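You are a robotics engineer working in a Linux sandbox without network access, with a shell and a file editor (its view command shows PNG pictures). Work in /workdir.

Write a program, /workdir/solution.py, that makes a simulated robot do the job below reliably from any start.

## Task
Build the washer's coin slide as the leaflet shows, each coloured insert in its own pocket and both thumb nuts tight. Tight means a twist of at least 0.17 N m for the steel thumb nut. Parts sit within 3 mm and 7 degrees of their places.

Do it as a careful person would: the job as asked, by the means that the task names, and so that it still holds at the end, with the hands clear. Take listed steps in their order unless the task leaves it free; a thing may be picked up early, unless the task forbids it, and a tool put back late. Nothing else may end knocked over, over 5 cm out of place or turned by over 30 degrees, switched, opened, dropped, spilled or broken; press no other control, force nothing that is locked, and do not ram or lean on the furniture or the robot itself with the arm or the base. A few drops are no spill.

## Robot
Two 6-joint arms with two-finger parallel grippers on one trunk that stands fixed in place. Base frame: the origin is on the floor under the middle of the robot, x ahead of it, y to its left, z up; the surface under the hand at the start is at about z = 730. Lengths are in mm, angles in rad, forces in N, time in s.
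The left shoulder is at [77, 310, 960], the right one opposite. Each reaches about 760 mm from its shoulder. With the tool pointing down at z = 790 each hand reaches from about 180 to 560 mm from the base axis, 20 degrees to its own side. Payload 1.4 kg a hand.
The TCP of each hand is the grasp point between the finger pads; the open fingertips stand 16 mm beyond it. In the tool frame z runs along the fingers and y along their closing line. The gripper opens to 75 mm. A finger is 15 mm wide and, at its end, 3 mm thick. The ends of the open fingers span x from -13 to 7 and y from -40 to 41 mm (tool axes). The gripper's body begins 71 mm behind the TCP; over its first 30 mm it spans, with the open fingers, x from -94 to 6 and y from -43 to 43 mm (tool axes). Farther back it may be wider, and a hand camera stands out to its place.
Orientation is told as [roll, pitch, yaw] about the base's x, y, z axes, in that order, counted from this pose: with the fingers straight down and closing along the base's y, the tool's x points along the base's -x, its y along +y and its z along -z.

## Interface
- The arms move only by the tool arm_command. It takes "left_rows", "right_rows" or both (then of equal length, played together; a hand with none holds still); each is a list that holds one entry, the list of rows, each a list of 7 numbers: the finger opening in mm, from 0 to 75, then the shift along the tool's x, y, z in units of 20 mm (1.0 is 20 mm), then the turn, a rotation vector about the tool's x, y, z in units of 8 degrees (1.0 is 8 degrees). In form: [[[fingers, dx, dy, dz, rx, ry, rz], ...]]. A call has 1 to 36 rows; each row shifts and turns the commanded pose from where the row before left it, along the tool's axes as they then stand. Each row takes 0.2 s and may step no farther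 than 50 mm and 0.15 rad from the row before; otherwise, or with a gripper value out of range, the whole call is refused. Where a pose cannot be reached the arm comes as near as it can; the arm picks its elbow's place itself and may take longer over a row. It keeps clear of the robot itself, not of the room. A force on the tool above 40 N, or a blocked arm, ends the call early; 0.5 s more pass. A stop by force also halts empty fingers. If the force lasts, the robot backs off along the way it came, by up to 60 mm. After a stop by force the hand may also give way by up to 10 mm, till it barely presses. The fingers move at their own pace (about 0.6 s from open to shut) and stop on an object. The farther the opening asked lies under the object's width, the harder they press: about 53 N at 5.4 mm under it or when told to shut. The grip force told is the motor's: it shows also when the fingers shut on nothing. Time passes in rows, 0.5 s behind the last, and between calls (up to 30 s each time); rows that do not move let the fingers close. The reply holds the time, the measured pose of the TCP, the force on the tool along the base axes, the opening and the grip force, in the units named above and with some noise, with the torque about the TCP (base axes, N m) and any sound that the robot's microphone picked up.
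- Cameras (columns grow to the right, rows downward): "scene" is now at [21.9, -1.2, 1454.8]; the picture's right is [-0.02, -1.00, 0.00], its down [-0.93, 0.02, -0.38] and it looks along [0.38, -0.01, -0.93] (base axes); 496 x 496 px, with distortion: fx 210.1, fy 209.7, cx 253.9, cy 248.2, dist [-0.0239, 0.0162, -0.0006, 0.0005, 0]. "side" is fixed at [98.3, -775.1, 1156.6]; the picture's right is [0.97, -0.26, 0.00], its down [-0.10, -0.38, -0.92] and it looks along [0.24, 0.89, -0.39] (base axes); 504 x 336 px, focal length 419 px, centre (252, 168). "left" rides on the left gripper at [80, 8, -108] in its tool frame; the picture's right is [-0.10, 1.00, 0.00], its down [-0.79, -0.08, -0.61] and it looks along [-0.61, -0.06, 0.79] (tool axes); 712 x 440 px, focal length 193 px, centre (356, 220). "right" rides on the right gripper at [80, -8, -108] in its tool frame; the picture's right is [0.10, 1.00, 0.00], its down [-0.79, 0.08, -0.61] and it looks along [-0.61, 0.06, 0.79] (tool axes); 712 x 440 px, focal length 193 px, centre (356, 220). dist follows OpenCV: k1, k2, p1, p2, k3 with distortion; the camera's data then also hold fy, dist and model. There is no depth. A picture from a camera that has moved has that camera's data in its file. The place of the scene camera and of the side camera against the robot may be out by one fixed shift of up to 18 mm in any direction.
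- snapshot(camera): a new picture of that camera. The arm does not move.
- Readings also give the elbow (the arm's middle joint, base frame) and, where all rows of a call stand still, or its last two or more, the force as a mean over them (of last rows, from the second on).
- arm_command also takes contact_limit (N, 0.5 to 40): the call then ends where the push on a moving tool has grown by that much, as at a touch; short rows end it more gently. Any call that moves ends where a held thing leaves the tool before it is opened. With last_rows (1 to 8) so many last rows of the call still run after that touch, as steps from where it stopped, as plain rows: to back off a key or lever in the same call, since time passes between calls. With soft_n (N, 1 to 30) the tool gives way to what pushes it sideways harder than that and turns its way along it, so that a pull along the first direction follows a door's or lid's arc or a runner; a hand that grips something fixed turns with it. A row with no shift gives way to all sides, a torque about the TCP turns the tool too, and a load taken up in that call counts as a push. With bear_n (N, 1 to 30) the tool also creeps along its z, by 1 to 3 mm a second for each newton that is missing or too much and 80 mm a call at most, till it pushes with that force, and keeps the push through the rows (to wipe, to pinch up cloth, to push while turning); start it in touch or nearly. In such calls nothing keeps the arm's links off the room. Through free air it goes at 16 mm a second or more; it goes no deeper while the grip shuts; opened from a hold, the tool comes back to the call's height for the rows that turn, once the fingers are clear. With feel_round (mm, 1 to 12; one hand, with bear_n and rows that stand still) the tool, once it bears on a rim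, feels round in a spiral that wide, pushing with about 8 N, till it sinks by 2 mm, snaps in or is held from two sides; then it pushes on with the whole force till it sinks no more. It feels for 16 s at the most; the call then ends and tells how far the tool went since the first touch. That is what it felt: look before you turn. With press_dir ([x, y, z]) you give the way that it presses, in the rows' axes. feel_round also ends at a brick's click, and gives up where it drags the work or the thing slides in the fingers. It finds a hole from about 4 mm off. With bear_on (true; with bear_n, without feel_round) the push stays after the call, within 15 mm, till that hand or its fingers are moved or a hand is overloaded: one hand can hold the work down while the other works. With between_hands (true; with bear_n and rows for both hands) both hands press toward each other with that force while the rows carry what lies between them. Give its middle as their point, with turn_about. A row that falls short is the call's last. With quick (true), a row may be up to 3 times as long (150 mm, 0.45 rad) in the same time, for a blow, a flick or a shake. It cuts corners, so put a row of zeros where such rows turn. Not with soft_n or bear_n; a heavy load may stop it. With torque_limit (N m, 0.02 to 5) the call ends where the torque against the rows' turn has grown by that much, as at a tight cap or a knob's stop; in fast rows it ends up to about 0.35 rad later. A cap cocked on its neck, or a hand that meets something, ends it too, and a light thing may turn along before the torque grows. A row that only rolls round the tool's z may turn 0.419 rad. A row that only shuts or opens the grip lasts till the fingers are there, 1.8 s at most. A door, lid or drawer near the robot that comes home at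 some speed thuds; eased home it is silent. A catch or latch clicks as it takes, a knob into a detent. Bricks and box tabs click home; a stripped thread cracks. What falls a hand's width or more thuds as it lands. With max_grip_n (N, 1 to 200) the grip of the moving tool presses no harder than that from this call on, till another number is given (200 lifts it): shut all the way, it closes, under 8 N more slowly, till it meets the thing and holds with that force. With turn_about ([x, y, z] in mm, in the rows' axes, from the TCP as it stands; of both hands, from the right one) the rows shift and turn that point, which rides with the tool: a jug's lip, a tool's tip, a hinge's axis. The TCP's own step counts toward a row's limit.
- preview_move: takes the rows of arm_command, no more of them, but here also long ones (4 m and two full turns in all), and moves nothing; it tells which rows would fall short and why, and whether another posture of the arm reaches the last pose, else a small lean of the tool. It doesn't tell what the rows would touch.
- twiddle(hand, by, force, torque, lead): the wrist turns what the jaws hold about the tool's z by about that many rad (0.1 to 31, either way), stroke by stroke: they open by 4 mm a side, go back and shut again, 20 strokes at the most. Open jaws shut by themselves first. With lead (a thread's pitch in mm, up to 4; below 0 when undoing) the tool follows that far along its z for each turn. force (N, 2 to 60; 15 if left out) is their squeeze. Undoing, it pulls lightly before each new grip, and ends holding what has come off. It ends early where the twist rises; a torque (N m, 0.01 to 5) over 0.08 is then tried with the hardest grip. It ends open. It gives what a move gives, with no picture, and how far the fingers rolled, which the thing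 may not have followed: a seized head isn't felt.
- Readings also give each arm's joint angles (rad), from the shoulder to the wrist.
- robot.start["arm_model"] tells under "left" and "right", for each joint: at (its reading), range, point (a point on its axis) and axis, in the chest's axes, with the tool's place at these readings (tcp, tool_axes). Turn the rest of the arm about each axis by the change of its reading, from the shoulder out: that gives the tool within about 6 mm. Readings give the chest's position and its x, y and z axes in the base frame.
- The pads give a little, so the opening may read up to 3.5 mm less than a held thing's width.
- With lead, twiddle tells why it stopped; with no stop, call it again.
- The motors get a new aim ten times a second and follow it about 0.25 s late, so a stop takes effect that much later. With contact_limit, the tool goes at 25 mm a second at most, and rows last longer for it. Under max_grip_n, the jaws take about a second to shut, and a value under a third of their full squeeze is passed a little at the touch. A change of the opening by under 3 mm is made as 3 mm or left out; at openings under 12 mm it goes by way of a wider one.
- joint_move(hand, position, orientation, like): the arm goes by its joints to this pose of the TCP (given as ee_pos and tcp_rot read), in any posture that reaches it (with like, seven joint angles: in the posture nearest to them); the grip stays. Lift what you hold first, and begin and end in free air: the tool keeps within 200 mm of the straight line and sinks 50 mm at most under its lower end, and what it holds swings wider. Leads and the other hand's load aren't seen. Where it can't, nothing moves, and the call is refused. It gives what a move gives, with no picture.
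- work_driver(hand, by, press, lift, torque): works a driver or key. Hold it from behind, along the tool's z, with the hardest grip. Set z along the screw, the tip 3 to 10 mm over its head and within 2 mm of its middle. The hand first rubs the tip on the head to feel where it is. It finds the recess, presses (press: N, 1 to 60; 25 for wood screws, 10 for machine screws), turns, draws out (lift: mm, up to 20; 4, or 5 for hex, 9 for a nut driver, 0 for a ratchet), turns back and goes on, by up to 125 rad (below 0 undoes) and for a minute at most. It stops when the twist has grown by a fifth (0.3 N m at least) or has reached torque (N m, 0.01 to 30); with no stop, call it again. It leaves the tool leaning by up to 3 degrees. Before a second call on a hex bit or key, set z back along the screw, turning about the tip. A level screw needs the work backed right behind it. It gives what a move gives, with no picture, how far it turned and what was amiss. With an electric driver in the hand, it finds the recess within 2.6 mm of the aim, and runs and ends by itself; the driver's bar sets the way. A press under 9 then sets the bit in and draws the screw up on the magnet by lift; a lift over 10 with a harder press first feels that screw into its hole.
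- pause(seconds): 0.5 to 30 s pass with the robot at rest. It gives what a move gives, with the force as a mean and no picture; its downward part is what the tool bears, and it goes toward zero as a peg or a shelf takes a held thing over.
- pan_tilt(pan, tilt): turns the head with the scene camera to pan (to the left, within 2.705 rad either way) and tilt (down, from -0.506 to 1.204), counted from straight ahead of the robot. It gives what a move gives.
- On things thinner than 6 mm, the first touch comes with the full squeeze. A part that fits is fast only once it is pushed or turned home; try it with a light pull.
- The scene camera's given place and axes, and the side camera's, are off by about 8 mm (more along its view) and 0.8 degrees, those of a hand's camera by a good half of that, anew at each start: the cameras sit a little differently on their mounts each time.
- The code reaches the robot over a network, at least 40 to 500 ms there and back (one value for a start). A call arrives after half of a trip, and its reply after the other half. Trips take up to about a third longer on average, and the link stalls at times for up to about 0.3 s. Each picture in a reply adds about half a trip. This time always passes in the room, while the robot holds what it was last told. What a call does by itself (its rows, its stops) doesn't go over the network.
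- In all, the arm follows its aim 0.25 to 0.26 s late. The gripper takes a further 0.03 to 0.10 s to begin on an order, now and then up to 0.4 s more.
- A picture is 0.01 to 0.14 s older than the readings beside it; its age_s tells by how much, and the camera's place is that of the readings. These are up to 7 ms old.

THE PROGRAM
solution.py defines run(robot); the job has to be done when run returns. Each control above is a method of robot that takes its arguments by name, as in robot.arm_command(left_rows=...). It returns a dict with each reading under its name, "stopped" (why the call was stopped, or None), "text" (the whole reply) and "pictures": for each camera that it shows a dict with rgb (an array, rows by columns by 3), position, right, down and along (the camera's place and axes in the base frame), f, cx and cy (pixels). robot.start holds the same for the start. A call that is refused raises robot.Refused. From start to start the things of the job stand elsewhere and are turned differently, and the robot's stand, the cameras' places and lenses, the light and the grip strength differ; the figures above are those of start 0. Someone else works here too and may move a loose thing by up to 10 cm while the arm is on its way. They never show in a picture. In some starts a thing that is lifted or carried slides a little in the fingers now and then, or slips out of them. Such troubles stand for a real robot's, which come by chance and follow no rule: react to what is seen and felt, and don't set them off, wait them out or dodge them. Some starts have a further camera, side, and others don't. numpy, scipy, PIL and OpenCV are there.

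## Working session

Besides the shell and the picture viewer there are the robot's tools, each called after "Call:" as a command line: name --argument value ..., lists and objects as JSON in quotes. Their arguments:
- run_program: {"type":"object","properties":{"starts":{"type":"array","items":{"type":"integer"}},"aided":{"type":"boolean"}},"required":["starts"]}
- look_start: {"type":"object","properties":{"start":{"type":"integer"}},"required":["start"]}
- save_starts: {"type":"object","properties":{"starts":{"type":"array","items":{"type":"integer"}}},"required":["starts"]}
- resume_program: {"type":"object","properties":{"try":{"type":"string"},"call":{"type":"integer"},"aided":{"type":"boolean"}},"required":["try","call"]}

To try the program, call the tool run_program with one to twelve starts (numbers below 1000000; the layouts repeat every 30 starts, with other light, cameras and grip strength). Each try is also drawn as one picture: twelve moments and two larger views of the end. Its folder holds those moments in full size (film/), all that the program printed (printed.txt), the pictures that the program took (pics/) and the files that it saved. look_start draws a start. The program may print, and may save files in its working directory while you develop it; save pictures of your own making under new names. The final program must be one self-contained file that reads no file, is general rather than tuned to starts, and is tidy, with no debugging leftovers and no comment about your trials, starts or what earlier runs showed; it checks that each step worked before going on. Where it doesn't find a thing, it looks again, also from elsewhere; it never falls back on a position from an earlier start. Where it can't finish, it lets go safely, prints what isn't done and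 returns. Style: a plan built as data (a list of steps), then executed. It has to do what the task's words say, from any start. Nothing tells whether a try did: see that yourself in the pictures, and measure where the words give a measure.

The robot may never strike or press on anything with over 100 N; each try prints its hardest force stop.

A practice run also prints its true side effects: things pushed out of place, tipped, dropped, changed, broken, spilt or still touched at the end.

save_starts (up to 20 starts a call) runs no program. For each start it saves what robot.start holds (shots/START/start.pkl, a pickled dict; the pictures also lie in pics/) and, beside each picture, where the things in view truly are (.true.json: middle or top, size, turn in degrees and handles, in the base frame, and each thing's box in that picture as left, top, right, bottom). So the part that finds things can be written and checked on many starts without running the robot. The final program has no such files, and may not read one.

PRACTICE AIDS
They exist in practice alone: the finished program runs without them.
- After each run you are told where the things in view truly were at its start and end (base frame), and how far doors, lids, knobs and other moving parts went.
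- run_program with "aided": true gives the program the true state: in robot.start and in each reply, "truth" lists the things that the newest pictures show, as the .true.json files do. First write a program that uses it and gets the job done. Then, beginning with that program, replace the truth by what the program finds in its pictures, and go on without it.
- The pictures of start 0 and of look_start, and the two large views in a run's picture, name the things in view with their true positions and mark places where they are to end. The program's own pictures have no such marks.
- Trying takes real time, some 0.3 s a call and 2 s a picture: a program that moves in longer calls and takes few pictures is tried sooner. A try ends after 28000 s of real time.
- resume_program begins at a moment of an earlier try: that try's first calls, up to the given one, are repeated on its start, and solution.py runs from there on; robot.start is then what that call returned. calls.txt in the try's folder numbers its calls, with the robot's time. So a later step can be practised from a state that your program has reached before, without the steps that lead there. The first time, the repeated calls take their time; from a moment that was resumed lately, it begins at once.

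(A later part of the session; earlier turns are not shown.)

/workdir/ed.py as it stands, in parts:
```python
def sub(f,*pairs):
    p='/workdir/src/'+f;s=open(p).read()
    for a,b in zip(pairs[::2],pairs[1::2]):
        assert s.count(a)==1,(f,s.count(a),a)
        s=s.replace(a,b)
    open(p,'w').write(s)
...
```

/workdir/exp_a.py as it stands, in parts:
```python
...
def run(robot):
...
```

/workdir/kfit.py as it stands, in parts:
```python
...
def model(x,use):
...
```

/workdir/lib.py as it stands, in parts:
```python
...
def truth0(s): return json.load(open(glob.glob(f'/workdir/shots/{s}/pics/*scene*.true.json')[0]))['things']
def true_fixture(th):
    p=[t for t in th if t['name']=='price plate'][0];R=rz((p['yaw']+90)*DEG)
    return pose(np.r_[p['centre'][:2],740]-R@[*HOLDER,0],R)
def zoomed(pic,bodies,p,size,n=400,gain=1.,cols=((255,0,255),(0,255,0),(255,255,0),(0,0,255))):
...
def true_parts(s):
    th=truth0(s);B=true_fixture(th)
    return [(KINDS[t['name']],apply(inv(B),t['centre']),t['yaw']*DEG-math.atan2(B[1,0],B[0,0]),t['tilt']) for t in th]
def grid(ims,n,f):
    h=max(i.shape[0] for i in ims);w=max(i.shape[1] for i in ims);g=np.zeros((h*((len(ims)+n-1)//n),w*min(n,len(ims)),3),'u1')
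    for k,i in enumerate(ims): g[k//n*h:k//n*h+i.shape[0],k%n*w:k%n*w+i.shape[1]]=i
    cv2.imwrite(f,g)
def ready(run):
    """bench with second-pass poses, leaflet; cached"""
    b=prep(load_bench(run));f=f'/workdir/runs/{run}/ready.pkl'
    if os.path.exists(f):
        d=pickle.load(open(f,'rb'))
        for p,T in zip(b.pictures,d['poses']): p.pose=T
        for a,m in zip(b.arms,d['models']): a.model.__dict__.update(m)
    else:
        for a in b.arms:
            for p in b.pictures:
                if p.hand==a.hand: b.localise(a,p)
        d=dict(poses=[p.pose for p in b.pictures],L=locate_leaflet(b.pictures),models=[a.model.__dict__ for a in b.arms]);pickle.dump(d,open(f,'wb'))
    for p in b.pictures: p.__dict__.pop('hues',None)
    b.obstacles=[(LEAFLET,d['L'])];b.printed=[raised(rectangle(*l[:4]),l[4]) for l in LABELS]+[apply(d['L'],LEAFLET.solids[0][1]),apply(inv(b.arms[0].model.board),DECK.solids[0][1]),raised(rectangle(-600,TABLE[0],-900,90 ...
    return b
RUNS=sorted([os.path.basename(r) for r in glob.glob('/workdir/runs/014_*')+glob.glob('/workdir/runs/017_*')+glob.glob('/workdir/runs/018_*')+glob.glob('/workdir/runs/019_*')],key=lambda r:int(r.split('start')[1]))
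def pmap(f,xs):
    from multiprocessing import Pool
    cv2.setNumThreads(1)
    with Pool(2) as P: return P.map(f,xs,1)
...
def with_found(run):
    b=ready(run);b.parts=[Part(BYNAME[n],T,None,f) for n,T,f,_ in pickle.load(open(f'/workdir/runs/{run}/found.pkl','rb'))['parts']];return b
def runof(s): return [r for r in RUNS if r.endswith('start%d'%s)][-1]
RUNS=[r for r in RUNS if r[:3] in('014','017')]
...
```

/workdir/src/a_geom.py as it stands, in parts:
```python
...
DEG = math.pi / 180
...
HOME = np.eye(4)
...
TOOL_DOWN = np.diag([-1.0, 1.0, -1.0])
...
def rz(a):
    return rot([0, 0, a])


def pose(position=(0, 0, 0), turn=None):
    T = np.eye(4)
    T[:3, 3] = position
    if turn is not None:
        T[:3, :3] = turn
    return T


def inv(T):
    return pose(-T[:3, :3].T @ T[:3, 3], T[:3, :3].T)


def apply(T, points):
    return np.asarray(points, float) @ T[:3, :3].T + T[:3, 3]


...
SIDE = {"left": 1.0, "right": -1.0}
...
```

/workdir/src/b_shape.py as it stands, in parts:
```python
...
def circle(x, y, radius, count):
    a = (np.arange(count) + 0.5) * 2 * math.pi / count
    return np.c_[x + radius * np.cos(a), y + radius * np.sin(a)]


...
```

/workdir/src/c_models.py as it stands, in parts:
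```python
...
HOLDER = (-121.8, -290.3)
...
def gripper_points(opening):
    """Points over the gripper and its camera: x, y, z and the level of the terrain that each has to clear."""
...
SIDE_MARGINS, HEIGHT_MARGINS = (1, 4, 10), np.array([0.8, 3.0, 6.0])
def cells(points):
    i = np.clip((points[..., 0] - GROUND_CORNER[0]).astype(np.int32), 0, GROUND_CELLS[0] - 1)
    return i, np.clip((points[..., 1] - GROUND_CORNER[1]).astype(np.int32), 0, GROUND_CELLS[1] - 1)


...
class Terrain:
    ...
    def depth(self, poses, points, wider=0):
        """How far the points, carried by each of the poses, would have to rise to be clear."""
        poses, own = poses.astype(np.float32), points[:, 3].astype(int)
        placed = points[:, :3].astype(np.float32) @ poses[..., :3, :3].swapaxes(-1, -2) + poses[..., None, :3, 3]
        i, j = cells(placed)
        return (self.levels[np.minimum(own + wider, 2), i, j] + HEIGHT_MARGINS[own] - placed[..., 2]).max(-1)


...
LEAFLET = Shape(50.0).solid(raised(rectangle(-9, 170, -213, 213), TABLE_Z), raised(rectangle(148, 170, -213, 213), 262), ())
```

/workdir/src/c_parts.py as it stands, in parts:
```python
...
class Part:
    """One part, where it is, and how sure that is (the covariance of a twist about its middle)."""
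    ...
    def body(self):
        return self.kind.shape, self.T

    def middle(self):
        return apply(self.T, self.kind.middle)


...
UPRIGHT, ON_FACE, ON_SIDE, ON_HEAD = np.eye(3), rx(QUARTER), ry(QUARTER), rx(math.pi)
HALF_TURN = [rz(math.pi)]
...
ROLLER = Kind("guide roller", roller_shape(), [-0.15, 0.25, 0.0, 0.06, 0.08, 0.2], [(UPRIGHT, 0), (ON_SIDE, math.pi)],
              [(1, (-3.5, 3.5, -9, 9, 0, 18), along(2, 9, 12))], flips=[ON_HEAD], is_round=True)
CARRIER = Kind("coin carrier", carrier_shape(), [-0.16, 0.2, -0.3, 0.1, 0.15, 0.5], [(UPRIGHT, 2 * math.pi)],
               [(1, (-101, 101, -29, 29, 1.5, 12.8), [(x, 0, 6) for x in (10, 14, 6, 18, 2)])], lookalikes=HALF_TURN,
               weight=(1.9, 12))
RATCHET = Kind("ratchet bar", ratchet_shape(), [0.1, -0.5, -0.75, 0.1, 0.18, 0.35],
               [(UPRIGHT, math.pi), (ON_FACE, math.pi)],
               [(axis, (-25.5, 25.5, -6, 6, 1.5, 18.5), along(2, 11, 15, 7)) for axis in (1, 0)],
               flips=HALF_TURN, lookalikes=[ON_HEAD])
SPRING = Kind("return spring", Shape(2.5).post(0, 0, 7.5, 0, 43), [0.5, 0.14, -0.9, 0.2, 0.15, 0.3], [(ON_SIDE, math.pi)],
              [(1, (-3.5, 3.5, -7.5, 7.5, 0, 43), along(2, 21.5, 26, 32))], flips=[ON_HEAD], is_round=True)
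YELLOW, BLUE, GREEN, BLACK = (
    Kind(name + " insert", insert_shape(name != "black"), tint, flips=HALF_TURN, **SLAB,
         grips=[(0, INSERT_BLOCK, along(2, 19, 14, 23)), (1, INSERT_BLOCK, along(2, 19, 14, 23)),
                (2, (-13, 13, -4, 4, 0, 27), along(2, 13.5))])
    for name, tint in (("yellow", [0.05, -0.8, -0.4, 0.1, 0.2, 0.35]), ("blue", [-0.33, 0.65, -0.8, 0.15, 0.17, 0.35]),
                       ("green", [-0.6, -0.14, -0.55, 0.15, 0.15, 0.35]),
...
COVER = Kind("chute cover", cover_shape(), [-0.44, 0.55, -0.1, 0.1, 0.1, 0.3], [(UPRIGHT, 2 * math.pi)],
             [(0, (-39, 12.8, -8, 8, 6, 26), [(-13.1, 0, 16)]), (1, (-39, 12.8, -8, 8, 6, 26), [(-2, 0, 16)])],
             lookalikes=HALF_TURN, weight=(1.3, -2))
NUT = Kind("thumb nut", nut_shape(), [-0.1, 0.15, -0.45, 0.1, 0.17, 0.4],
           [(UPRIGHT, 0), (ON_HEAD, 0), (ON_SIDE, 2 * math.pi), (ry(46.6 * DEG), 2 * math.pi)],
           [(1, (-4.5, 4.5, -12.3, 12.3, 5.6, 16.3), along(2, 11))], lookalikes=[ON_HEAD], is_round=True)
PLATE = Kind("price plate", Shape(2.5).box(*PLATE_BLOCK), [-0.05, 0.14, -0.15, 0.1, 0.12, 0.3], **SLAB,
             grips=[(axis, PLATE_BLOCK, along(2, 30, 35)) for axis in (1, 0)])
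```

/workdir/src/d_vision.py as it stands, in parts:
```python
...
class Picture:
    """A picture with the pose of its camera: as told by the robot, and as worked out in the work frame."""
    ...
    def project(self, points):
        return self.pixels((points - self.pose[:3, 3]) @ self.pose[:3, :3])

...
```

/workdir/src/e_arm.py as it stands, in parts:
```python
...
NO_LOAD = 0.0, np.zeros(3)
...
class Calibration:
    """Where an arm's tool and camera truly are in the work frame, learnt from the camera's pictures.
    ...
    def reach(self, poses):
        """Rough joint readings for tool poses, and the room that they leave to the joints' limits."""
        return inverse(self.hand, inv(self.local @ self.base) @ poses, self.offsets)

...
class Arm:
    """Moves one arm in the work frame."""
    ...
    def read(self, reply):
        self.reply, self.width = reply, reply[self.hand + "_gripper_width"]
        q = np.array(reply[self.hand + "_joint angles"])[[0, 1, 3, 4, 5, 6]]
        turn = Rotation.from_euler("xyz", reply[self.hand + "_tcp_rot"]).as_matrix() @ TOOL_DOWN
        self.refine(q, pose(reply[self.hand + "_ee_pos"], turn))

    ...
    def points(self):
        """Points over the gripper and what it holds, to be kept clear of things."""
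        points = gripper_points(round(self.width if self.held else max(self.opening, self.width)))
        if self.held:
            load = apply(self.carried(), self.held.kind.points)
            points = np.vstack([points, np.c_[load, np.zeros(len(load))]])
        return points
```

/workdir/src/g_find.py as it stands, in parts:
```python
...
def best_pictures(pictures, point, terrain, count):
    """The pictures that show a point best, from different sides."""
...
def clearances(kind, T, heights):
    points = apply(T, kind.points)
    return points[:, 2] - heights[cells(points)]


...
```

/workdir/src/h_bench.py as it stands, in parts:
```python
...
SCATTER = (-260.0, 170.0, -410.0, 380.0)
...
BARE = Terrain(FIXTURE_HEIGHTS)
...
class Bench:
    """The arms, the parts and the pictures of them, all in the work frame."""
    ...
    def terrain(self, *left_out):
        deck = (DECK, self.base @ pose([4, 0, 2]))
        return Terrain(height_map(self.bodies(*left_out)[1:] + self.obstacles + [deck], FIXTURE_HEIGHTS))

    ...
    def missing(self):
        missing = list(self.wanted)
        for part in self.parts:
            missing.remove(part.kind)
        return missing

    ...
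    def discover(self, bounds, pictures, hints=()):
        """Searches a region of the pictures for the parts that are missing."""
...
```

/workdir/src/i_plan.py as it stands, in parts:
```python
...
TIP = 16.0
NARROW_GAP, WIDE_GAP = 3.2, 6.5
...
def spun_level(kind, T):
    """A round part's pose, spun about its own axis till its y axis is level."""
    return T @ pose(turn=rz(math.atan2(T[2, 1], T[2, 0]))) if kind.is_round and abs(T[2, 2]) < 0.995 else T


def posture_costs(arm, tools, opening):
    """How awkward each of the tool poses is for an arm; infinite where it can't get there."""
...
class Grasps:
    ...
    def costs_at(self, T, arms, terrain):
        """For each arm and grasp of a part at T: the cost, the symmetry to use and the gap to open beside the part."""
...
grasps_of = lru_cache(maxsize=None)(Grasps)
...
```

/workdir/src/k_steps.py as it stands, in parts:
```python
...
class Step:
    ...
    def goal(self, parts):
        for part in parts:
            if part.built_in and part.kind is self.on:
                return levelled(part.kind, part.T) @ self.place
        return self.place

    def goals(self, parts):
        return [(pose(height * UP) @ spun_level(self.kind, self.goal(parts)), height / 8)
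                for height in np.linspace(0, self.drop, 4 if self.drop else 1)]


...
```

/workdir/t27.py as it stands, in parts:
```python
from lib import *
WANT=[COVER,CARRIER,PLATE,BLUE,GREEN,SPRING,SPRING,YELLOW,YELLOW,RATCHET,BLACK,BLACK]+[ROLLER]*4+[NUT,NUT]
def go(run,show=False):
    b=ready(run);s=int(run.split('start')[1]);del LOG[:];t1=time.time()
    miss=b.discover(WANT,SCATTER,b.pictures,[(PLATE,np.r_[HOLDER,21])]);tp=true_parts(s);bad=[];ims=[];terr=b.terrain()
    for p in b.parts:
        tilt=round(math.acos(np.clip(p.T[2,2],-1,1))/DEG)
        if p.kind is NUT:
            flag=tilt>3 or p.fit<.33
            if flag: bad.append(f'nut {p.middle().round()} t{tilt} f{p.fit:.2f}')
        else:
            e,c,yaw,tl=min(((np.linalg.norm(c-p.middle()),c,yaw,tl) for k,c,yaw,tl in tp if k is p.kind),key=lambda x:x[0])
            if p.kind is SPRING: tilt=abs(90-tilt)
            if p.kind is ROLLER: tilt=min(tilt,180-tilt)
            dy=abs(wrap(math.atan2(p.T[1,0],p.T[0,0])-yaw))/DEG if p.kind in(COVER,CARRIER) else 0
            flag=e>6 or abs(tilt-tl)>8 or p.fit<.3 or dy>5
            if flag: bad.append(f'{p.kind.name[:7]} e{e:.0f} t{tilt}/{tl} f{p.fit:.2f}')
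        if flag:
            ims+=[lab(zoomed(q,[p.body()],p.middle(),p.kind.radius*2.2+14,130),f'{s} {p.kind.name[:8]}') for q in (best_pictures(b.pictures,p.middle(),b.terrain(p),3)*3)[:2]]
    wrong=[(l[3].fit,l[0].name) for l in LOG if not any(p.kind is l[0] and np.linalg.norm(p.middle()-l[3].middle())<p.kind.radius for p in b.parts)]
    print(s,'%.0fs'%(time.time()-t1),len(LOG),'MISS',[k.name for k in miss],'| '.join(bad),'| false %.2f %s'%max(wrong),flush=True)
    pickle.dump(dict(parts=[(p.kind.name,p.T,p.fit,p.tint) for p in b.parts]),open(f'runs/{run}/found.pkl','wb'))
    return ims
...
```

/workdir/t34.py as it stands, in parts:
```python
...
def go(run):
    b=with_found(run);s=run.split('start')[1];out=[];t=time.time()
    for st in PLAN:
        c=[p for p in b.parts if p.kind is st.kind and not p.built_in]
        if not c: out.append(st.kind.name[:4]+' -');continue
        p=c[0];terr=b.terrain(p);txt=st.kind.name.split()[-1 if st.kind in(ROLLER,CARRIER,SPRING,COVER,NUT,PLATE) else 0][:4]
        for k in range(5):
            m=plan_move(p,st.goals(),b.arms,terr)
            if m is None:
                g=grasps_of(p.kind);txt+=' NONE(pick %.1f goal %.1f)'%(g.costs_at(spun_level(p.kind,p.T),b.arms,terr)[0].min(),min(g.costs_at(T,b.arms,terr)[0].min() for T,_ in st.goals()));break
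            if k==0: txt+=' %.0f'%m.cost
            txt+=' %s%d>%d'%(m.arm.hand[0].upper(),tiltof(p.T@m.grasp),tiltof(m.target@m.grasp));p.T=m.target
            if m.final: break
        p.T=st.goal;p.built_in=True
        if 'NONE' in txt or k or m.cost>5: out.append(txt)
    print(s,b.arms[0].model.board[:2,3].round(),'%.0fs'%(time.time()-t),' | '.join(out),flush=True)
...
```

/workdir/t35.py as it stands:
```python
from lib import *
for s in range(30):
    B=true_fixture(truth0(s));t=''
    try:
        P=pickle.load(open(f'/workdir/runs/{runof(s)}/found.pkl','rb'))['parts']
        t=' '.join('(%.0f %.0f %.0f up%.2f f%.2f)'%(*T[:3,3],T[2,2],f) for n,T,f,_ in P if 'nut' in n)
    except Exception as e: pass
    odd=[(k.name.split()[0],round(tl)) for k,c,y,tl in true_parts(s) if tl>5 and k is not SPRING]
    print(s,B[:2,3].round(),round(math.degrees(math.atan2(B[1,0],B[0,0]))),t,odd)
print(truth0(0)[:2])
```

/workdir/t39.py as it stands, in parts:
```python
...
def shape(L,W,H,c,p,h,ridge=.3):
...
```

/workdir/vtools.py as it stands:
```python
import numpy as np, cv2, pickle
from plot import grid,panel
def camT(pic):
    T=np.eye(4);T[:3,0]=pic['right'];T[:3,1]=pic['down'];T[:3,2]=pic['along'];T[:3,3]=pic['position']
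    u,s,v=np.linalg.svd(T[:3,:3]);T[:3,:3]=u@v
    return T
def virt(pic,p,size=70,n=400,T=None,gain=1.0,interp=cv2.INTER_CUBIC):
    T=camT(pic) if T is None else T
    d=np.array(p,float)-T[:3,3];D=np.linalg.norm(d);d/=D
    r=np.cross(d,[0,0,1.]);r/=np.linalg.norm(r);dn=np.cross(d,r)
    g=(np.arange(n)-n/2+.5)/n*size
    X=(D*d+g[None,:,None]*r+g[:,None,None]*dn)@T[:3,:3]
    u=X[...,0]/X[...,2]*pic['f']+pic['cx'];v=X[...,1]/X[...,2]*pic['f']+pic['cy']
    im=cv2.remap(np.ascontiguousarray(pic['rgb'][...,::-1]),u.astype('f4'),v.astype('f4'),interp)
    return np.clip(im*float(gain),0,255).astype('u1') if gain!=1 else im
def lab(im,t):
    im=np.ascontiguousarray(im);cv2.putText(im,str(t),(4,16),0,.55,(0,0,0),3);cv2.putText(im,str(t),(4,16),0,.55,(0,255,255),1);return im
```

```bash
cd /workdir && python - <<'E'
s=open('lib.py').read()
s=s.replace("b.L=d['L']\n","b.L=d['L'];b.base=pose(sum(a.model.errors[:3] for a in b.arms)*[1/3,1/2,0])@inv(b.arms[0].model.board);b.wanted=WANT\n")
s+="WANT=[COVER,CARRIER,PLATE,BLUE,GREEN,SPRING,SPRING,YELLOW,YELLOW,RATCHET,BLACK,BLACK]+[ROLLER]*4+[NUT,NUT]\n"
open('lib.py','w').write(s)
s=open('t34.py').read()
s=s.replace('st.goals()','st.goals(b.parts)').replace('st.goal;','st.goal(b.parts);')
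open('t34.py','w').write(s)
s=open('t27.py').read()
s=s.replace("miss=b.discover(WANT,SCATTER,b.pictures,[(PLATE,np.r_[HOLDER,21])]);","b.discover(SCATTER,b.pictures,[(PLATE,np.r_[HOLDER,21])]);miss=b.missing();")
open('t27.py','w').write(s)
E
export OMP_NUM_THREADS=1 OPENBLAS_NUM_THREADS=1; time python t34.py; python t35.py | head -30
```

```text
coin carrier (1, 462); guide roller (48, 288); return spring (48, 478); ratchet bar (2, 706); yellow insert (2, 1184); black insert (2, 1184); blue insert (2, 1184); green insert (2, 1184); chute cover (1, 290); price plate (1, 1536); thumb nut (24, 192); 3.262021064758301
0 [475.  56.] 24s blue 7 R0>0 R30>-60 | blac 4 R-45>45 R-7>-7 | nut NONE(pick inf goal 0.0) | plat 4 R0>0 L-23>-23
1 [508. 113.] 27s roll 6 L-23>-23 L38>-53 | ratc 6 R18>-8 R30>-60 | yell 6 R8>8 R30>-60 | thum - | plat 3 R0>0 L-8>-8
2 [456.  -9.] 3s 
3 [548.   3.] 6s blac NONE(pick inf goal 0.0)
4 [557.  58.] 9s roll NONE(pick inf goal 0.2) | carr NONE(pick 0.0 goal inf) | blac 9 R-30>-30 L30>-60 | thum - | plat 4 R0>0 L30>30
6 [544.  16.] 5s carr NONE(pick 0.0 goal inf) | plat 4 R0>0 L-38>-38
5 [555.  73.] 17s roll 6 L0>0 L37>-53 | carr 7 L15>15 | blac NONE(pick inf goal 0.1) | nut 7 L-39>38 L-38>53 | plat 4 R0>0 L22>22
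7 [469.  44.] 15s roll 6 L-23>-23 L38>-52 | ratc NONE(pick inf goal 0.0) | plat 3 R0>0 L-8>-8
8 [570. 112.] 16s roll 7 L-21>-15 R38>-53 | carr NONE(pick 0.0 goal 2.2) | yell 5 R-30>-30 L-37>-37 | plat 3 R0>0 L15>15
9 [410. -25.] 16s roll 7 L-25>-22 L38>-53
10 [543. 110.] 10s carr 6 L15>15 | plat 3 R0>0 L15>15
11 [517.  80.] 17s carr NONE(pick 0.2 goal inf) | ratc 6 R0>0 R30>-60 | plat 3 R0>0 L-15>-15
13 [565.  -9.] 13s roll NONE(pick inf goal 0.2) | roll 8 L-17>-7 R37>-53 | blac - | plat 4 R0>0 L-38>-38
12 [399.  89.] 28s roll 5 L0>0 L38>-53 | gree NONE(pick inf goal 0.0) | plat 3 R0>0 L0>0
14 [547.  90.] 11s carr NONE(pick 0.0 goal 2.4) | yell 9 R-30>-30 R30>-60 | plat 3 R0>0 L15>15
15 [478.  90.] 12s ratc - | yell 6 R7>8 R30>-60 | plat 3 R0>0 L0>0
0 [480.  46.] -6 (25 -165 -0 up1.00 f0.51) (-245 -328 2 up0.00 f0.20) [('coin', 10), ('guide', 90), ('black', 90), ('blue', 90), ('chute', 7)]
1 [498.  99.] 7 (-184 -217 -0 up1.00 f0.50) [('guide', 90), ('ratchet', 21), ('yellow', 90), ('yellow', 90)]
2 [457. -18.] 0 (100 -318 -0 up1.00 f0.42) (75 -221 -0 up1.00 f0.40) []
3 [537.  -0.] -2 (-174 -205 -0 up1.00 f0.53) (64 -266 -0 up1.00 f0.44) []
4 [557.  67.] 2 (-220 -350 -0 up1.00 f0.45) [('black', 90), ('chute', 7)]
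5 [549.  79.] -2 (-98 -195 -0 up1.00 f0.42) (-247 -139 10 up-0.96 f0.20) [('guide', 90), ('ratchet', 90)]
6 [555.  19.] 4 (-160 -351 -0 up1.00 f0.47) (-61 -359 -5 up0.68 f0.44) []
7 [465.  41.] -3 (-92 -112 -0 up1.00 f0.50) (-226 -159 -0 up1.00 f0.48) [('guide', 90), ('guide', 90), ('ratchet', 90), ('chute', 7)]
8 [560. 121.] 0 (-169 -251 -0 up1.00 f0.49) (19 -171 -0 up1.00 f0.41) [('guide', 90), ('ratchet', 18), ('chute', 13)]
9 [417.  -9.] 2 (-135 -236 -0 up1.00 f0.42) (-58 -372 2 up-0.00 f0.19) [('guide', 90), ('chute', 7)]
10 [541.  97.] -1 (-220 -317 -0 up1.00 f0.54) (97 -191 -0 up1.00 f0.49) [('blue', 90), ('yellow', 90)]
11 [520.  79.] 2 (40 -166 -0 up1.00 f0.43) (-244 -187 -10 up1.00 f0.40) [('coin', 9), ('guide', 90), ('ratchet', 90), ('blue', 90), ('black', 90)]
12 [394.  75.] -1 (79 -271 -0 up1.00 f0.51) (-93 6 -0 up1.00 f0.52) [('guide', 90), ('guide', 90), ('ratchet', 19), ('yellow', 90)]
13 [567. -28.] -4 (77 -322 -0 up1.00 f0.43) (-182 -360 -5 up0.69 f0.38) [('coin', 9), ('guide', 90), ('chute', 8)]
14 [530.  96.] -1 (67 -223 -1 up1.00 f0.43) (-107 -226 -0 up1.00 f0.41) [('yellow', 90)]
15 [460.  88.] -1 (100 -234 -0 up1.00 f0.40) (-240 -236 -9 up0.97 f0.36) [('yellow', 90)]
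16 [550. 105.] -2  [('guide', 90), ('black', 90)]
17 [419. -84.] -6  [('guide', 90), ('ratchet', 90), ('chute', 7)]
18 [398.   2.] 4  [('ratchet', 180), ('yellow', 90)]
19 [573. -28.] 1  [('chute', 7)]
20 [552.  10.] 1  [('chute', 7)]
21 [578.  85.] -6  [('guide', 90), ('guide', 90), ('ratchet', 180), ('chute', 7)]
22 [568.  97.] 5  [('green', 90), ('chute', 7)]
23 [480. 188.] 7  [('guide', 90), ('ratchet', 90), ('chute', 11)]
24 [523. -10.] -1  [('guide', 90), ('black', 90)]
25 [499.  -7.] -4  [('ratchet', 90)]
26 [432.  35.] 0  []
27 [428. -49.] -5  [('coin', 9), ('ratchet', 23), ('chute', 7)]
28 [420. 154.] 0  [('ratchet', 90), ('black', 90)]
29 [530.  75.] -4  [('guide', 90), ('yellow', 90), ('chute', 7)]
real	2m0.032s
user	3m51.123s
sys	0m0.978s
```

```bash
cd /workdir && python - <<'E'
from ed import *
sub('c_parts','''[(1, (-101, 101, -29, 29, 1.5, 12.8), [(x, 0, 6) for x in (10, 14, 6, 18, 2)])], lookalikes=HALF_TURN,
               weight=(1.9, 12))''','''[(1, (-101, 101, -29, 29, 1.5, 12.8), [(x, 0, 6) for x in (10, 14, 6, 18, 2)]),
                (0, (87.8, 101, -23.1, 23.1, 12.8, 33.6), [(94.4, y, 21) for y in (0, 4, -4)])],
               lookalikes=HALF_TURN, weight=(1.9, 12))''')
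E
cat ed.py | head -20
cat > t46.py <<'E'
from lib import *
def why(b,p):
    g=grasps_of(p.kind);T=spun_level(p.kind,p.T);terr=b.terrain(p)
    tools=(T.astype('f')@g.variants).reshape(-1,4,4);W=np.tile(g.widths,len(g.variants))
    k=np.flatnonzero((tools[:,2,2]<-.2)&(abs(tools[:,2,1])<.55));tools=tools[k];W=W[k]
    dep=np.zeros(len(k));dep0=dep.copy()
    for w in np.unique(W):
        m=W==w;dep[m]=np.maximum(*(terr.depth(tools[m],gripper_points(w+2*gap)) for gap in(.5,NARROW_GAP)))
    t=''
    for a in b.arms:
        q,room=a.model.reach(tools);pc=posture_costs(a,tools,30)
        t+=' %s: room>.06 %d, posture ok %d, best depth among ok %.1f, best room among clear %.2f;'%(a.hand,(room>.06).sum(),np.isfinite(pc).sum(),dep[np.isfinite(pc)].min(initial=99),room[dep<0].max(initial=-9))
    near=sorted((round(np.linalg.norm(apply(o.T,o.kind.points)-p.middle(),axis=1).min()),o.kind.name) for o in b.parts if o is not p)[:2]
    return f'{p.kind.name} W{p.middle().round()} base{apply(inv(b.base),p.middle()).round()} up{p.T[2,:3]} fit {p.fit:.2f} clear {(dep<0).sum()}/{len(dep)} {near}\n   '+t
def go(run):
    b=with_found(run);s=run.split('start')[1];ims=[]
    for p in b.parts:
        c=grasps_of(p.kind).costs_at(spun_level(p.kind,p.T),b.arms,b.terrain(p))[0].min()
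        if c>2.5:
            print(s,round(c,1),why(b,p),flush=True)
            ims+=[lab(zoomed(q,[p.body()],p.middle(),110,200),f'{s} {p.kind.name[:8]}') for q in (best_pictures(b.pictures,p.middle(),b.terrain(p),3)*3)[:2]]
    return ims
if __name__=='__main__': grid(sum(pmap(go,[runof(int(s)) for s in sys.argv[1:]] or RUNS),[]),6,'v/a.png')
E
export OMP_NUM_THREADS=1 OPENBLAS_NUM_THREADS=1; time python t46.py
```

```text
def sub(f,*pairs):
    p='/workdir/src/'+f;s=open(p).read()
    for a,b in zip(pairs[::2],pairs[1::2]):
        assert s.count(a)==1,(f,s.count(a),a)
        s=s.replace(a,b)
    open(p,'w').write(s)
def between(f,a,b,new):
    """replace from a up to (not including) b; b None = end"""
    p='/workdir/src/'+f;s=open(p).read();assert s.count(a)==1,(f,a);i=s.index(a);j=len(s) if b is None else s.index(b,i+1)
    open(p,'w').write(s[:i]+new+s[j:])
0 inf thumb nut W[-244. -336.    2.] base[ 207. -259.  742.] up[-1.   -0.01  0.  ] fit 0.20 clear 0/840 [(62, 'ratchet bar'), (67, 'yellow insert')]
    left: room>.06 152, posture ok 82, best depth among ok 6.7, best room among clear -9.00; right: room>.06 508, posture ok 187, best depth among ok 3.6, best room among clear -9.00;
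3 inf black insert W[104.  18.  14.] base[638.   4. 754.] up[ 0. -0.  1.] fit 0.48 clear 338/998 [(115, 'guide roller'), (155, 'guide roller')]
    left: room>.06 84, posture ok 84, best depth among ok 26.2, best room among clear -0.17; right: room>.06 60, posture ok 60, best depth among ok 26.2, best room among clear -0.34;
4 inf guide roller W[107. -14.   9.] base[665.  57. 749.] up[ 0. -0.  1.] fit 0.49 clear 1241/6048 [(193, 'guide roller'), (194, 'black insert')]
    left: room>.06 375, posture ok 375, best depth among ok 20.1, best room among clear -0.29; right: room>.06 209, posture ok 209, best depth among ok 30.4, best room among clear -0.39;
7 inf ratchet bar W[-251. -286.   -4.] base[ 202. -232.  736.] up[ 0. -1.  0.] fit 0.32 clear 0/343 [(101, 'green insert'), (115, 'yellow insert')]
    left: room>.06 0, posture ok 0, best depth among ok 99.0, best room among clear -9.00; right: room>.06 115, posture ok 45, best depth among ok 7.8, best room among clear -9.00;
12 inf green insert W[-206. -341.   13.] base[ 181. -264.  753.] up[ 0. -0.  1.] fit 0.51 clear 6/998 [(56, 'blue insert'), (62, 'ratchet bar')]
    left: room>.06 132, posture ok 18, best depth among ok 22.8, best room among clear 0.05; right: room>.06 519, posture ok 104, best depth among ok 13.1, best room among clear 0.58;
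11 inf black insert W[  -2. -376.   -6.] base[ 533. -293.  734.] up[-0.  1. -0.] fit 0.26 clear 0/631 [(22, 'blue insert'), (132, 'yellow insert')]
    left: room>.06 0, posture ok 0, best depth among ok 99.0, best room among clear -9.00; right: room>.06 378, posture ok 378, best depth among ok 4.5, best room among clear -9.00;
13 inf guide roller W[84.  2.  9.] base[648. -28. 749.] up[0. 0. 1.] fit 0.52 clear 1224/6048 [(112, 'green insert'), (163, 'blue insert')]
    left: room>.06 336, posture ok 336, best depth among ok 25.0, best room among clear -0.33; right: room>.06 399, posture ok 397, best depth among ok 2.7, best room among clear -0.23;Traceback (most recent call last):
  File "<stdin>", line 2, in <module>
  File "/workdir/ed.py", line 2, in sub
    p='/workdir/src/'+f;s=open(p).read()
                          ~~~~^^^
FileNotFoundError: [Errno 2] No such file or directory: '/workdir/src/c_parts'

real	0m16.332s
user	0m28.965s
sys	0m1.668s
```

View /workdir/v/a.png

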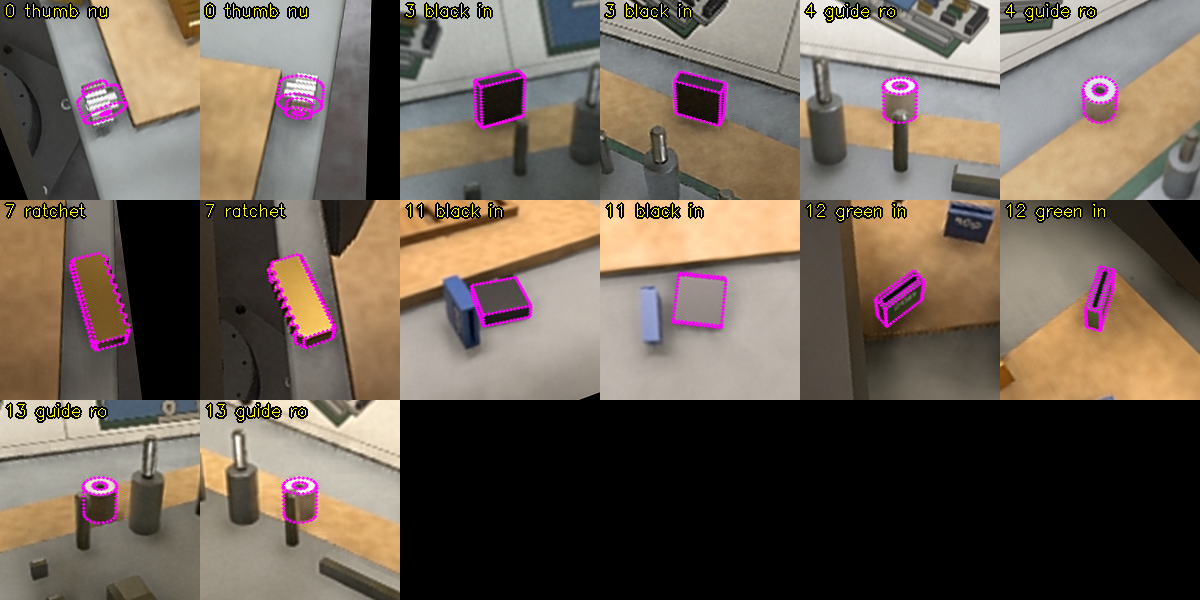

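```bash
cd /workdir && python - <<'E'
from ed import *
sub('c_parts.py','''[(1, (-101, 101, -29, 29, 1.5, 12.8), [(x, 0, 6) for x in (10, 14, 6, 18, 2)])], lookalikes=HALF_TURN,
               weight=(1.9, 12))''','''[(1, (-101, 101, -29, 29, 1.5, 12.8), [(x, 0, 6) for x in (10, 14, 6, 18, 2)]),
                (0, (87.8, 101, -23.1, 23.1, 12.8, 33.6), [(94.4, y, 21) for y in (0, 4, -4)])],
               lookalikes=HALF_TURN, weight=(1.9, 12))''')
E
cat > t47.py <<'E'
from lib import *
for s,kind,at in ((0,NUT,(-244,-336)),(7,RATCHET,(-251,-286)),(11,BLACK,(-2,-376)),(12,GREEN,(-206,-341)),(13,ROLLER,(84,2))):
    b=with_found(runof(s));p=min(b.parts,key=lambda p:np.linalg.norm(p.middle()[:2]-at))
    g=grasps_of(p.kind);T=spun_level(p.kind,p.T);terr=b.terrain(p)
    tools=(T.astype('f')@g.variants).reshape(-1,4,4);W=np.tile(g.widths,len(g.variants))
    k=np.flatnonzero((tools[:,2,2]<-.2)&(abs(tools[:,2,1])<.55));tools=tools[k];W=W[k]
    ok=np.isfinite(np.minimum(*[posture_costs(a,tools,30) for a in b.arms]))
    res=[]
    for t,w,o in zip(tools,W,ok):
        if not o: continue
        P=gripper_points(w+6.4);X=apply(t,P[:,:3]);own=P[:,3].astype(int);d=terr.levels[(own,*cells(X))]+HEIGHT_MARGINS[own]-X[:,2]
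        res.append((d.max(),t[:3,2],t[:3,1],P[d.argmax()],X[d.argmax()]))
    res.sort(key=lambda r:r[0]);print(s,kind.name,p.middle())
    for r in res[:4]: print('  ',*[np.round(x,2) for x in r])
E
python t47.py
```

```text
0 thumb nut [-244.11 -336.44    1.95]
   3.56 [-0.26 -0.02 -0.97] [-0.96 -0.07  0.26] [ -6.  -18.2  16.    0. ] [-226.8  -332.06   -2.76]
   3.57 [-0.26 -0.02 -0.97] [ 0.96  0.07 -0.26] [ 6.4 18.2 16.   0. ] [-226.83 -331.66   -2.77]
   4.3 [-0.27  0.11 -0.96] [ 0.96  0.07 -0.26] [-6.  18.2 16.   0. ] [-226.16 -343.99   -3.5 ]
   4.32 [-0.25 -0.15 -0.96] [-0.96 -0.07  0.26] [ -6.  -18.2  16.    0. ] [-227.   -332.13   -3.52]
7 ratchet bar [-250.59 -286.22   -4.06]
   7.79 [-0.37 -0.1  -0.92] [-0.26  0.97  0.  ] [-94.65 -53.56 -68.     1.  ] [-125.51 -308.02   37.26]
   9.63 [-0.37 -0.1  -0.92] [-0.26  0.97  0.  ] [-94.65 -53.56 -68.     1.  ] [-126.25 -308.22   35.41]
   11.48 [-0.37 -0.1  -0.92] [-0.26  0.97  0.  ] [-94.65 -53.56 -68.     1.  ] [-126.99 -308.42   33.56]
   13.79 [-0.37 -0.1  -0.92] [-0.26  0.97  0.  ] [-94.65 -53.56 -68.     1.  ] [-124.05 -307.63   31.25]
11 black insert [  -2.15 -375.84   -6.  ]
   4.53 [-0.11 -0.49 -0.87] [-0.98  0.22  0.  ] [-18.04  17.     3.     0.  ] [ -13.99 -351.02   -3.73]
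   6.78 [-0.  0. -1.] [0.22 0.98 0.  ] [ 6.4 19.4 16.   0. ] [  -4.14 -355.51   -5.98]
   7.61 [ 0.13 -0.03 -0.99] [0.22 0.98 0.  ] [ 6.4 19.4 16.   0. ] [  -4.09 -355.52   -6.81]
   8.35 [-0.08 -0.37 -0.92] [-0.98  0.22  0.  ] [ 6.45 21.31  3.    0.  ] [ -23.26 -372.63    8.49]
12 green insert [-206.45 -341.38   13.47]
   13.08 [-0.42 -0.27 -0.87] [-0.54  0.84 -0.  ] [-74.67  -8.   -42.     1.  ] [-123.32 -297.5    31.89]
   14.81 [-0.42 -0.27 -0.87] [-0.54  0.84 -0.  ] [-74.67  -8.   -42.     1.  ] [-124.16 -298.04   30.16]
   18.08 [-0.42 -0.27 -0.87] [-0.54  0.84 -0.  ] [-74.67  -8.   -42.     1.  ] [-123.31 -297.51   26.89]
   19.81 [-0.42 -0.27 -0.87] [-0.54  0.84 -0.  ] [-74.67  -8.   -42.     1.  ] [-124.15 -298.05   25.16]
13 guide roller [84.31  2.01  9.02]
   2.68 [ 0.33  0.63 -0.71] [-0.89  0.46 -0.  ] [  87.  -20. -100.    2.] [  36.   -134.66   32.32]
   4.09 [ 0.33  0.63 -0.71] [-0.89  0.46 -0.  ] [  87.  -20. -100.    2.] [  36.65 -133.4    30.91]
   5.51 [ 0.33  0.63 -0.71] [-0.89  0.46 -0.  ] [  87.  -20. -100.    2.] [  37.31 -132.15   29.49]
   5.68 [ 0.33  0.63 -0.71] [-0.89  0.46 -0.  ] [  87.  -20. -100.    2.] [  36.01 -134.66   29.32]
```

```bash
cd /workdir && cat >> lib.py <<'E'
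def synthetic(s):
    """bench from truth with ideal arms"""
    B=true_fixture(truth0(s));b=Bench.__new__(Bench);b.parts=[];b.active=None;b.pictures=[];b.arms=[];b.base=inv(B);b.wanted=WANT
    b.obstacles=[(LEAFLET,pose([170,0,0]))]
    for h in SIDE:
        a=Arm.__new__(Arm);a.model=Calibration(h,B);a.hand=h;a.load=NO_LOAD;a.held=None;a.q=np.array([.3,0,1.7,1.2,1.5,0]);b.arms.append(a)
    for k,c,yaw,tl in true_parts(s):
        R=UPRIGHT if tl<45 else ON_HEAD if tl>135 else ON_SIDE if k.is_round else ON_FACE
        if k is SPRING: R=ON_SIDE
        T=pose(c,rz(yaw)@R)@pose(-k.middle);T[2,3]-=clearances(k,T,BARE.supports).min()
        b.parts.append(Part(k,T,None,.5))
    return b
E
cat > t48.py <<'E'
from lib import *
def rough(b,p):
    terr=b.terrain(p);rng=np.random.default_rng(0);R=Rotation.random(200000,random_state=1).as_matrix();R=R[(R[:,2,2]<-.45)&(abs(R[:,2,1])<.6)]
    y=R[:,:,1]@p.T[:3,:3]
    mis=np.arcsin(abs(y[:,2])) if p.kind.is_round else np.arccos(abs(y).max(1))
    R=R[mis<.65];y=y[mis<.65];mis=mis[mis<.65]
    W=np.ceil(np.ptp(y@p.kind.points.T,axis=1)/2)*2
    tools=np.tile(HOME,(len(R),1,1));tools[:,:3,:3]=R;top=apply(p.T,p.kind.points)[:,2].max();aim=np.r_[p.middle()[:2],max(p.middle()[2],top-9)]
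    tools[:,:3,3]=aim+(3-TIP)*R[:,:,2]
    pc=np.array([posture_costs(a,tools,30) for a in b.arms]);k=np.flatnonzero(np.isfinite(pc.min(0))&(W<60));dep=np.full(len(R),99.)
    for w in np.unique(W[k]):
        m=k[W[k]==w];dep[m]=np.maximum(*(terr.depth(tools[m],gripper_points(w+2*gap)) for gap in(.5,NARROW_GAP)))
    ok=np.flatnonzero(dep<0)
    if not len(ok): return 'none'
    j=ok[mis[ok].argmin()]
    return f'{len(ok)} ok; least misalignment {mis[j]/DEG:.0f} z{R[j][:,2]} y{y[j]} w{W[j]} pc{pc[:,j]}'
def go(s):
    b=with_found(runof(s)) if s<16 else synthetic(s)
    if s==0: print(b.L[:3,3])
    for p in b.parts:
        c=grasps_of(p.kind).costs_at(spun_level(p.kind,p.T),b.arms,b.terrain(p))[0].min()
        if c>3.5:
            alone=grasps_of(p.kind).costs_at(spun_level(p.kind,p.T),b.arms,b.terrain(*b.parts))[0].min()
            print(s,round(c,1),'alone',round(alone,1),p.kind.name,p.middle().round(),apply(inv(b.base),p.middle()).round(),p.T[2,:3],rough(b,p),flush=True)
if __name__=='__main__': pmap(go,range(30))
E
export OMP_NUM_THREADS=1 OPENBLAS_NUM_THREADS=1; time python t48.py
```

```text
[165.67 -32.03   0.  ]
0 inf alone inf thumb nut [-244. -336.    2.] [ 207. -259.  742.] [-1.   -0.01  0.  ] 18 ok; least misalignment 31 z[-0.15  0.4  -0.9 ] y[-0.14  0.84 -0.52] w28.0 pc[inf 1.1]
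3 inf alone inf black insert [104.  18.  14.] [638.   4. 754.] [ 0. -0.  1.] 439 ok; least misalignment 11 z[ 0.27 -0.64 -0.72] y[ 0.05 -0.98  0.19] w14.0 pc[1.11  inf]
4 inf alone inf guide roller [107. -14.   9.] [665.  57. 749.] [ 0. -0.  1.] none
7 inf alone 1.4 ratchet bar [-251. -286.   -4.] [ 202. -232.  736.] [ 0. -1.  0.] none
12 inf alone 1.2 green insert [-206. -341.   13.] [ 181. -264.  753.] [ 0. -0.  1.] 140 ok; least misalignment 8 z[-0.4   0.4  -0.82] y[ 0.99  0.13 -0.05] w30.0 pc[inf  1.]
11 inf alone 0.0 black insert [  -2. -376.   -6.] [ 533. -293.  734.] [-0.  1. -0.] none
13 inf alone inf guide roller [84.  2.  9.] [648. -28. 749.] [0. 0. 1.] none
18 inf alone 0.5 yellow insert [125. -14.  -6.] [524.  -3. 734.] [0. 1. 0.] none
22 inf alone inf black insert [ 105. -131.   14.] [684. -25. 754.] [0. 0. 1.] 122 ok; least misalignment 22 z[ 0.53  0.5  -0.68] y[ 0.05 -0.93 -0.37] w20.0 pc[ inf 1.57]
24 inf alone inf return spring [122. 241.  -3.] [649. 229. 737.] [-1.  0.  0.] none
26 inf alone inf return spring [-239.  167.   -3.] [193. 202. 737.] [-1.  0.  0.] none
real	0m26.306s
user	0m48.618s
sys	0m2.778s
```

```bash
cd /workdir && ls runs/022_start2/film runs/022_start2/pics | head -30
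```

```text
runs/022_start2/film:
00_0s.png
01_22s.png
02_64s.png
03_95s.png
04_145s.png
05_190s.png
06_272s.png
07_354s.png
08_449s.png
09_568s.png
10_795s.png
11_910s.png

runs/022_start2/pics:
000_left.json
000_left.png
000_right.json
000_right.png
000_scene.json
000_scene.png
000_side.json
000_side.png
006_scene.json
006_scene.png
009_left.json
009_left.png
011_left.json
011_left.png
014_left.json
```

View /workdir/runs/022_start14/film.png

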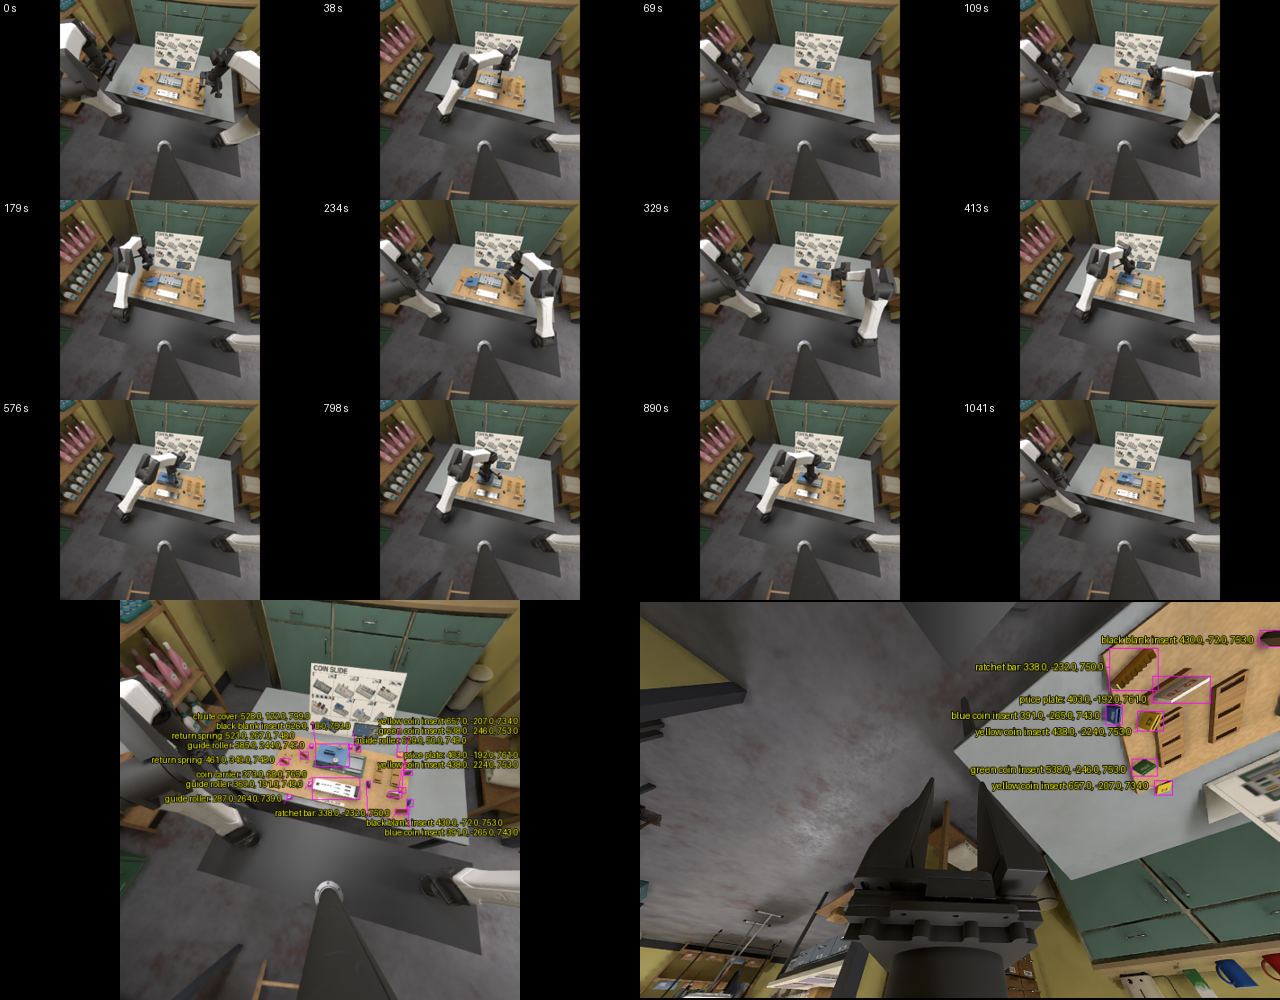

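```bash
cd /workdir && sed -n 1,75p src/d_vision.py; cat > t49.py <<'E'
from lib import *
ims=[]
for s in range(30):
    d=pickle.load(open(f'shots/{s}/start.pkl','rb'))
    for cam,h in (('side','right'),('left','right'),('right','left')):
        if cam not in d['pictures']: continue
        p=Picture(d['pictures'][cam]);p.pose=p.told
        T=pose(d[h+'_ee_pos'],Rotation.from_euler('xyz',d[h+'_tcp_rot']).as_matrix()@TOOL_DOWN)
        c=apply(T,[30,0,-90]);px=p.project(c)
        if cam!='side' or not(30<px[0]<p.rgb.shape[1]-30 and 40<px[1]<p.rgb.shape[0]-30): continue
        z=5;x0,y0=int(px[0]-60),max(int(px[1]-60),0);im=cv2.resize(np.clip(p.rgb[y0:y0+120,x0:x0+120,::-1]*1.8,0,255).astype('u1'),None,fx=z,fy=z,interpolation=cv2.INTER_CUBIC)
        for a,b in (p.project(apply(T,np.vstack([gripper_points(75)[-20:,:3],[[0,0,16],[6,43,-71],[-94,-43,-71]]])))-[x0,y0]+.5)*z: cv2.circle(im,(int(a),int(b)),2,(255,0,255),-1)
        ims.append(im)
print(len(ims));grid(ims[:4],2,'v/a.png')
E
python t49.py
```

```text
# ---------------------------------------------------------------- pictures

class Picture:
    """A picture with the pose of its camera: as told by the robot, and as worked out in the work frame."""

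    numbers = itertools.count()

    def __init__(self, data):
        self.number = next(self.numbers)
        self.rgb = np.ascontiguousarray(data["rgb"])
        self.focal = np.array([data["f"], data.get("fy", data["f"])], float)
        self.centre = np.array([data["cx"], data["cy"]]) - 0.5
        self.distortion = data.get("dist")
        u, _, v = np.linalg.svd(np.column_stack([data["right"], data["down"], data["along"]]))
        self.told = pose(data["position"], u @ v)
        self.pose = self.told
        self.free = np.ones(self.rgb.shape[:2], np.uint8)
        self.thin_edges, self.wood = None, np.zeros(3)

    def pixels(self, local):
        """Where points given in the camera's own axes show."""
        flat = local[..., :2] / np.maximum(local[..., 2:], 1.0)
        if self.distortion is not None:
            r2 = np.minimum((flat * flat).sum(-1, keepdims=True), 3.0)
            flat = flat * (1 + self.distortion[0] * r2 + self.distortion[1] * r2 * r2)
        return flat * self.focal + self.centre

    def project(self, points):
        return self.pixels((points - self.pose[:3, 3]) @ self.pose[:3, :3])

    def shows(self, pixels):
        return pick(self.free, pixels, cv2.INTER_NEAREST) > 0

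    def around(self, point, radius):
        """The cut-out that shows a ball about the point, with its scale there in pixels per mm."""
        cut = copy.copy(self)
        corners = self.project(point + radius * np.array(list(product((-1, 1), repeat=3))))
        size = np.array(self.rgb.shape[1::-1])
        low = np.clip(corners.min(0) - 6, 0, size - 12).astype(int)
        high = np.clip(corners.max(0) + 6, low + 12, size).astype(int)
        cut.rgb, cut.free = (np.ascontiguousarray(a[low[1]:high[1], low[0]:high[0]]) for a in (self.rgb, self.free))
        cut.centre, cut.thin_edges = self.centre - low, None
        cut.scale = self.focal[0] / max((point - self.pose[:3, 3]) @ self.pose[:3, 2], 60)
        return cut

    def tints(self, pixels):
        """Redness, blueness and brightness at the pixels, against the board's wood."""
        r, g, b = np.moveaxis(np.log(pick(self.rgb, pixels).astype(np.float32) + 10), -1, 0)
        return np.stack([r - g, b - g, g], -1) - self.wood

    def grain(self, blur):
        """Twice the direction across the picture's edges, as two channels, smeared over blur pixels."""
        if self.thin_edges is None:
            image = cv2.GaussianBlur(np.sqrt(255 * self.rgb.astype(np.float32) + 2000), (0, 0), 0.7)
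            gx, gy = (cv2.Sobel(image, -1, dx, 1 - dx, scale=0.125) for dx in (1, 0))
            doubled = np.dstack([(gx * gx - gy * gy).sum(2), 2 * (gx * gy).sum(2)])
            size, angle = cv2.cartToPolar(doubled[..., 0].copy(), doubled[..., 1].copy())
            rows, columns = np.indices(size.shape, np.float32)
            dx, dy = np.cos(angle / 2), np.sin(angle / 2)
            ridge = np.all([size >= cv2.remap(size, columns + s * dx, rows + s * dy, cv2.INTER_LINEAR)
                            for s in (-1, 1)], 0)
            self.thin_edges = (doubled * (ridge * self.free / (size + 25))[..., None]).astype(np.float16)
        return cv2.GaussianBlur(self.thin_edges.astype(np.float32), (0, 0), blur) * (2.5 * blur)

    def mask(self, bodies, margin):
        """Rules out the parts of the picture that bodies, posed in the camera's axes, fill."""
        self.free = np.zeros_like(self.free)
        self.free[margin:-margin, margin:-margin] = 1
        for shape, T in bodies:
            for _, corners, _, _ in shape.solids:
                fill(self.free, self, apply(T, corners), margin)


18
```

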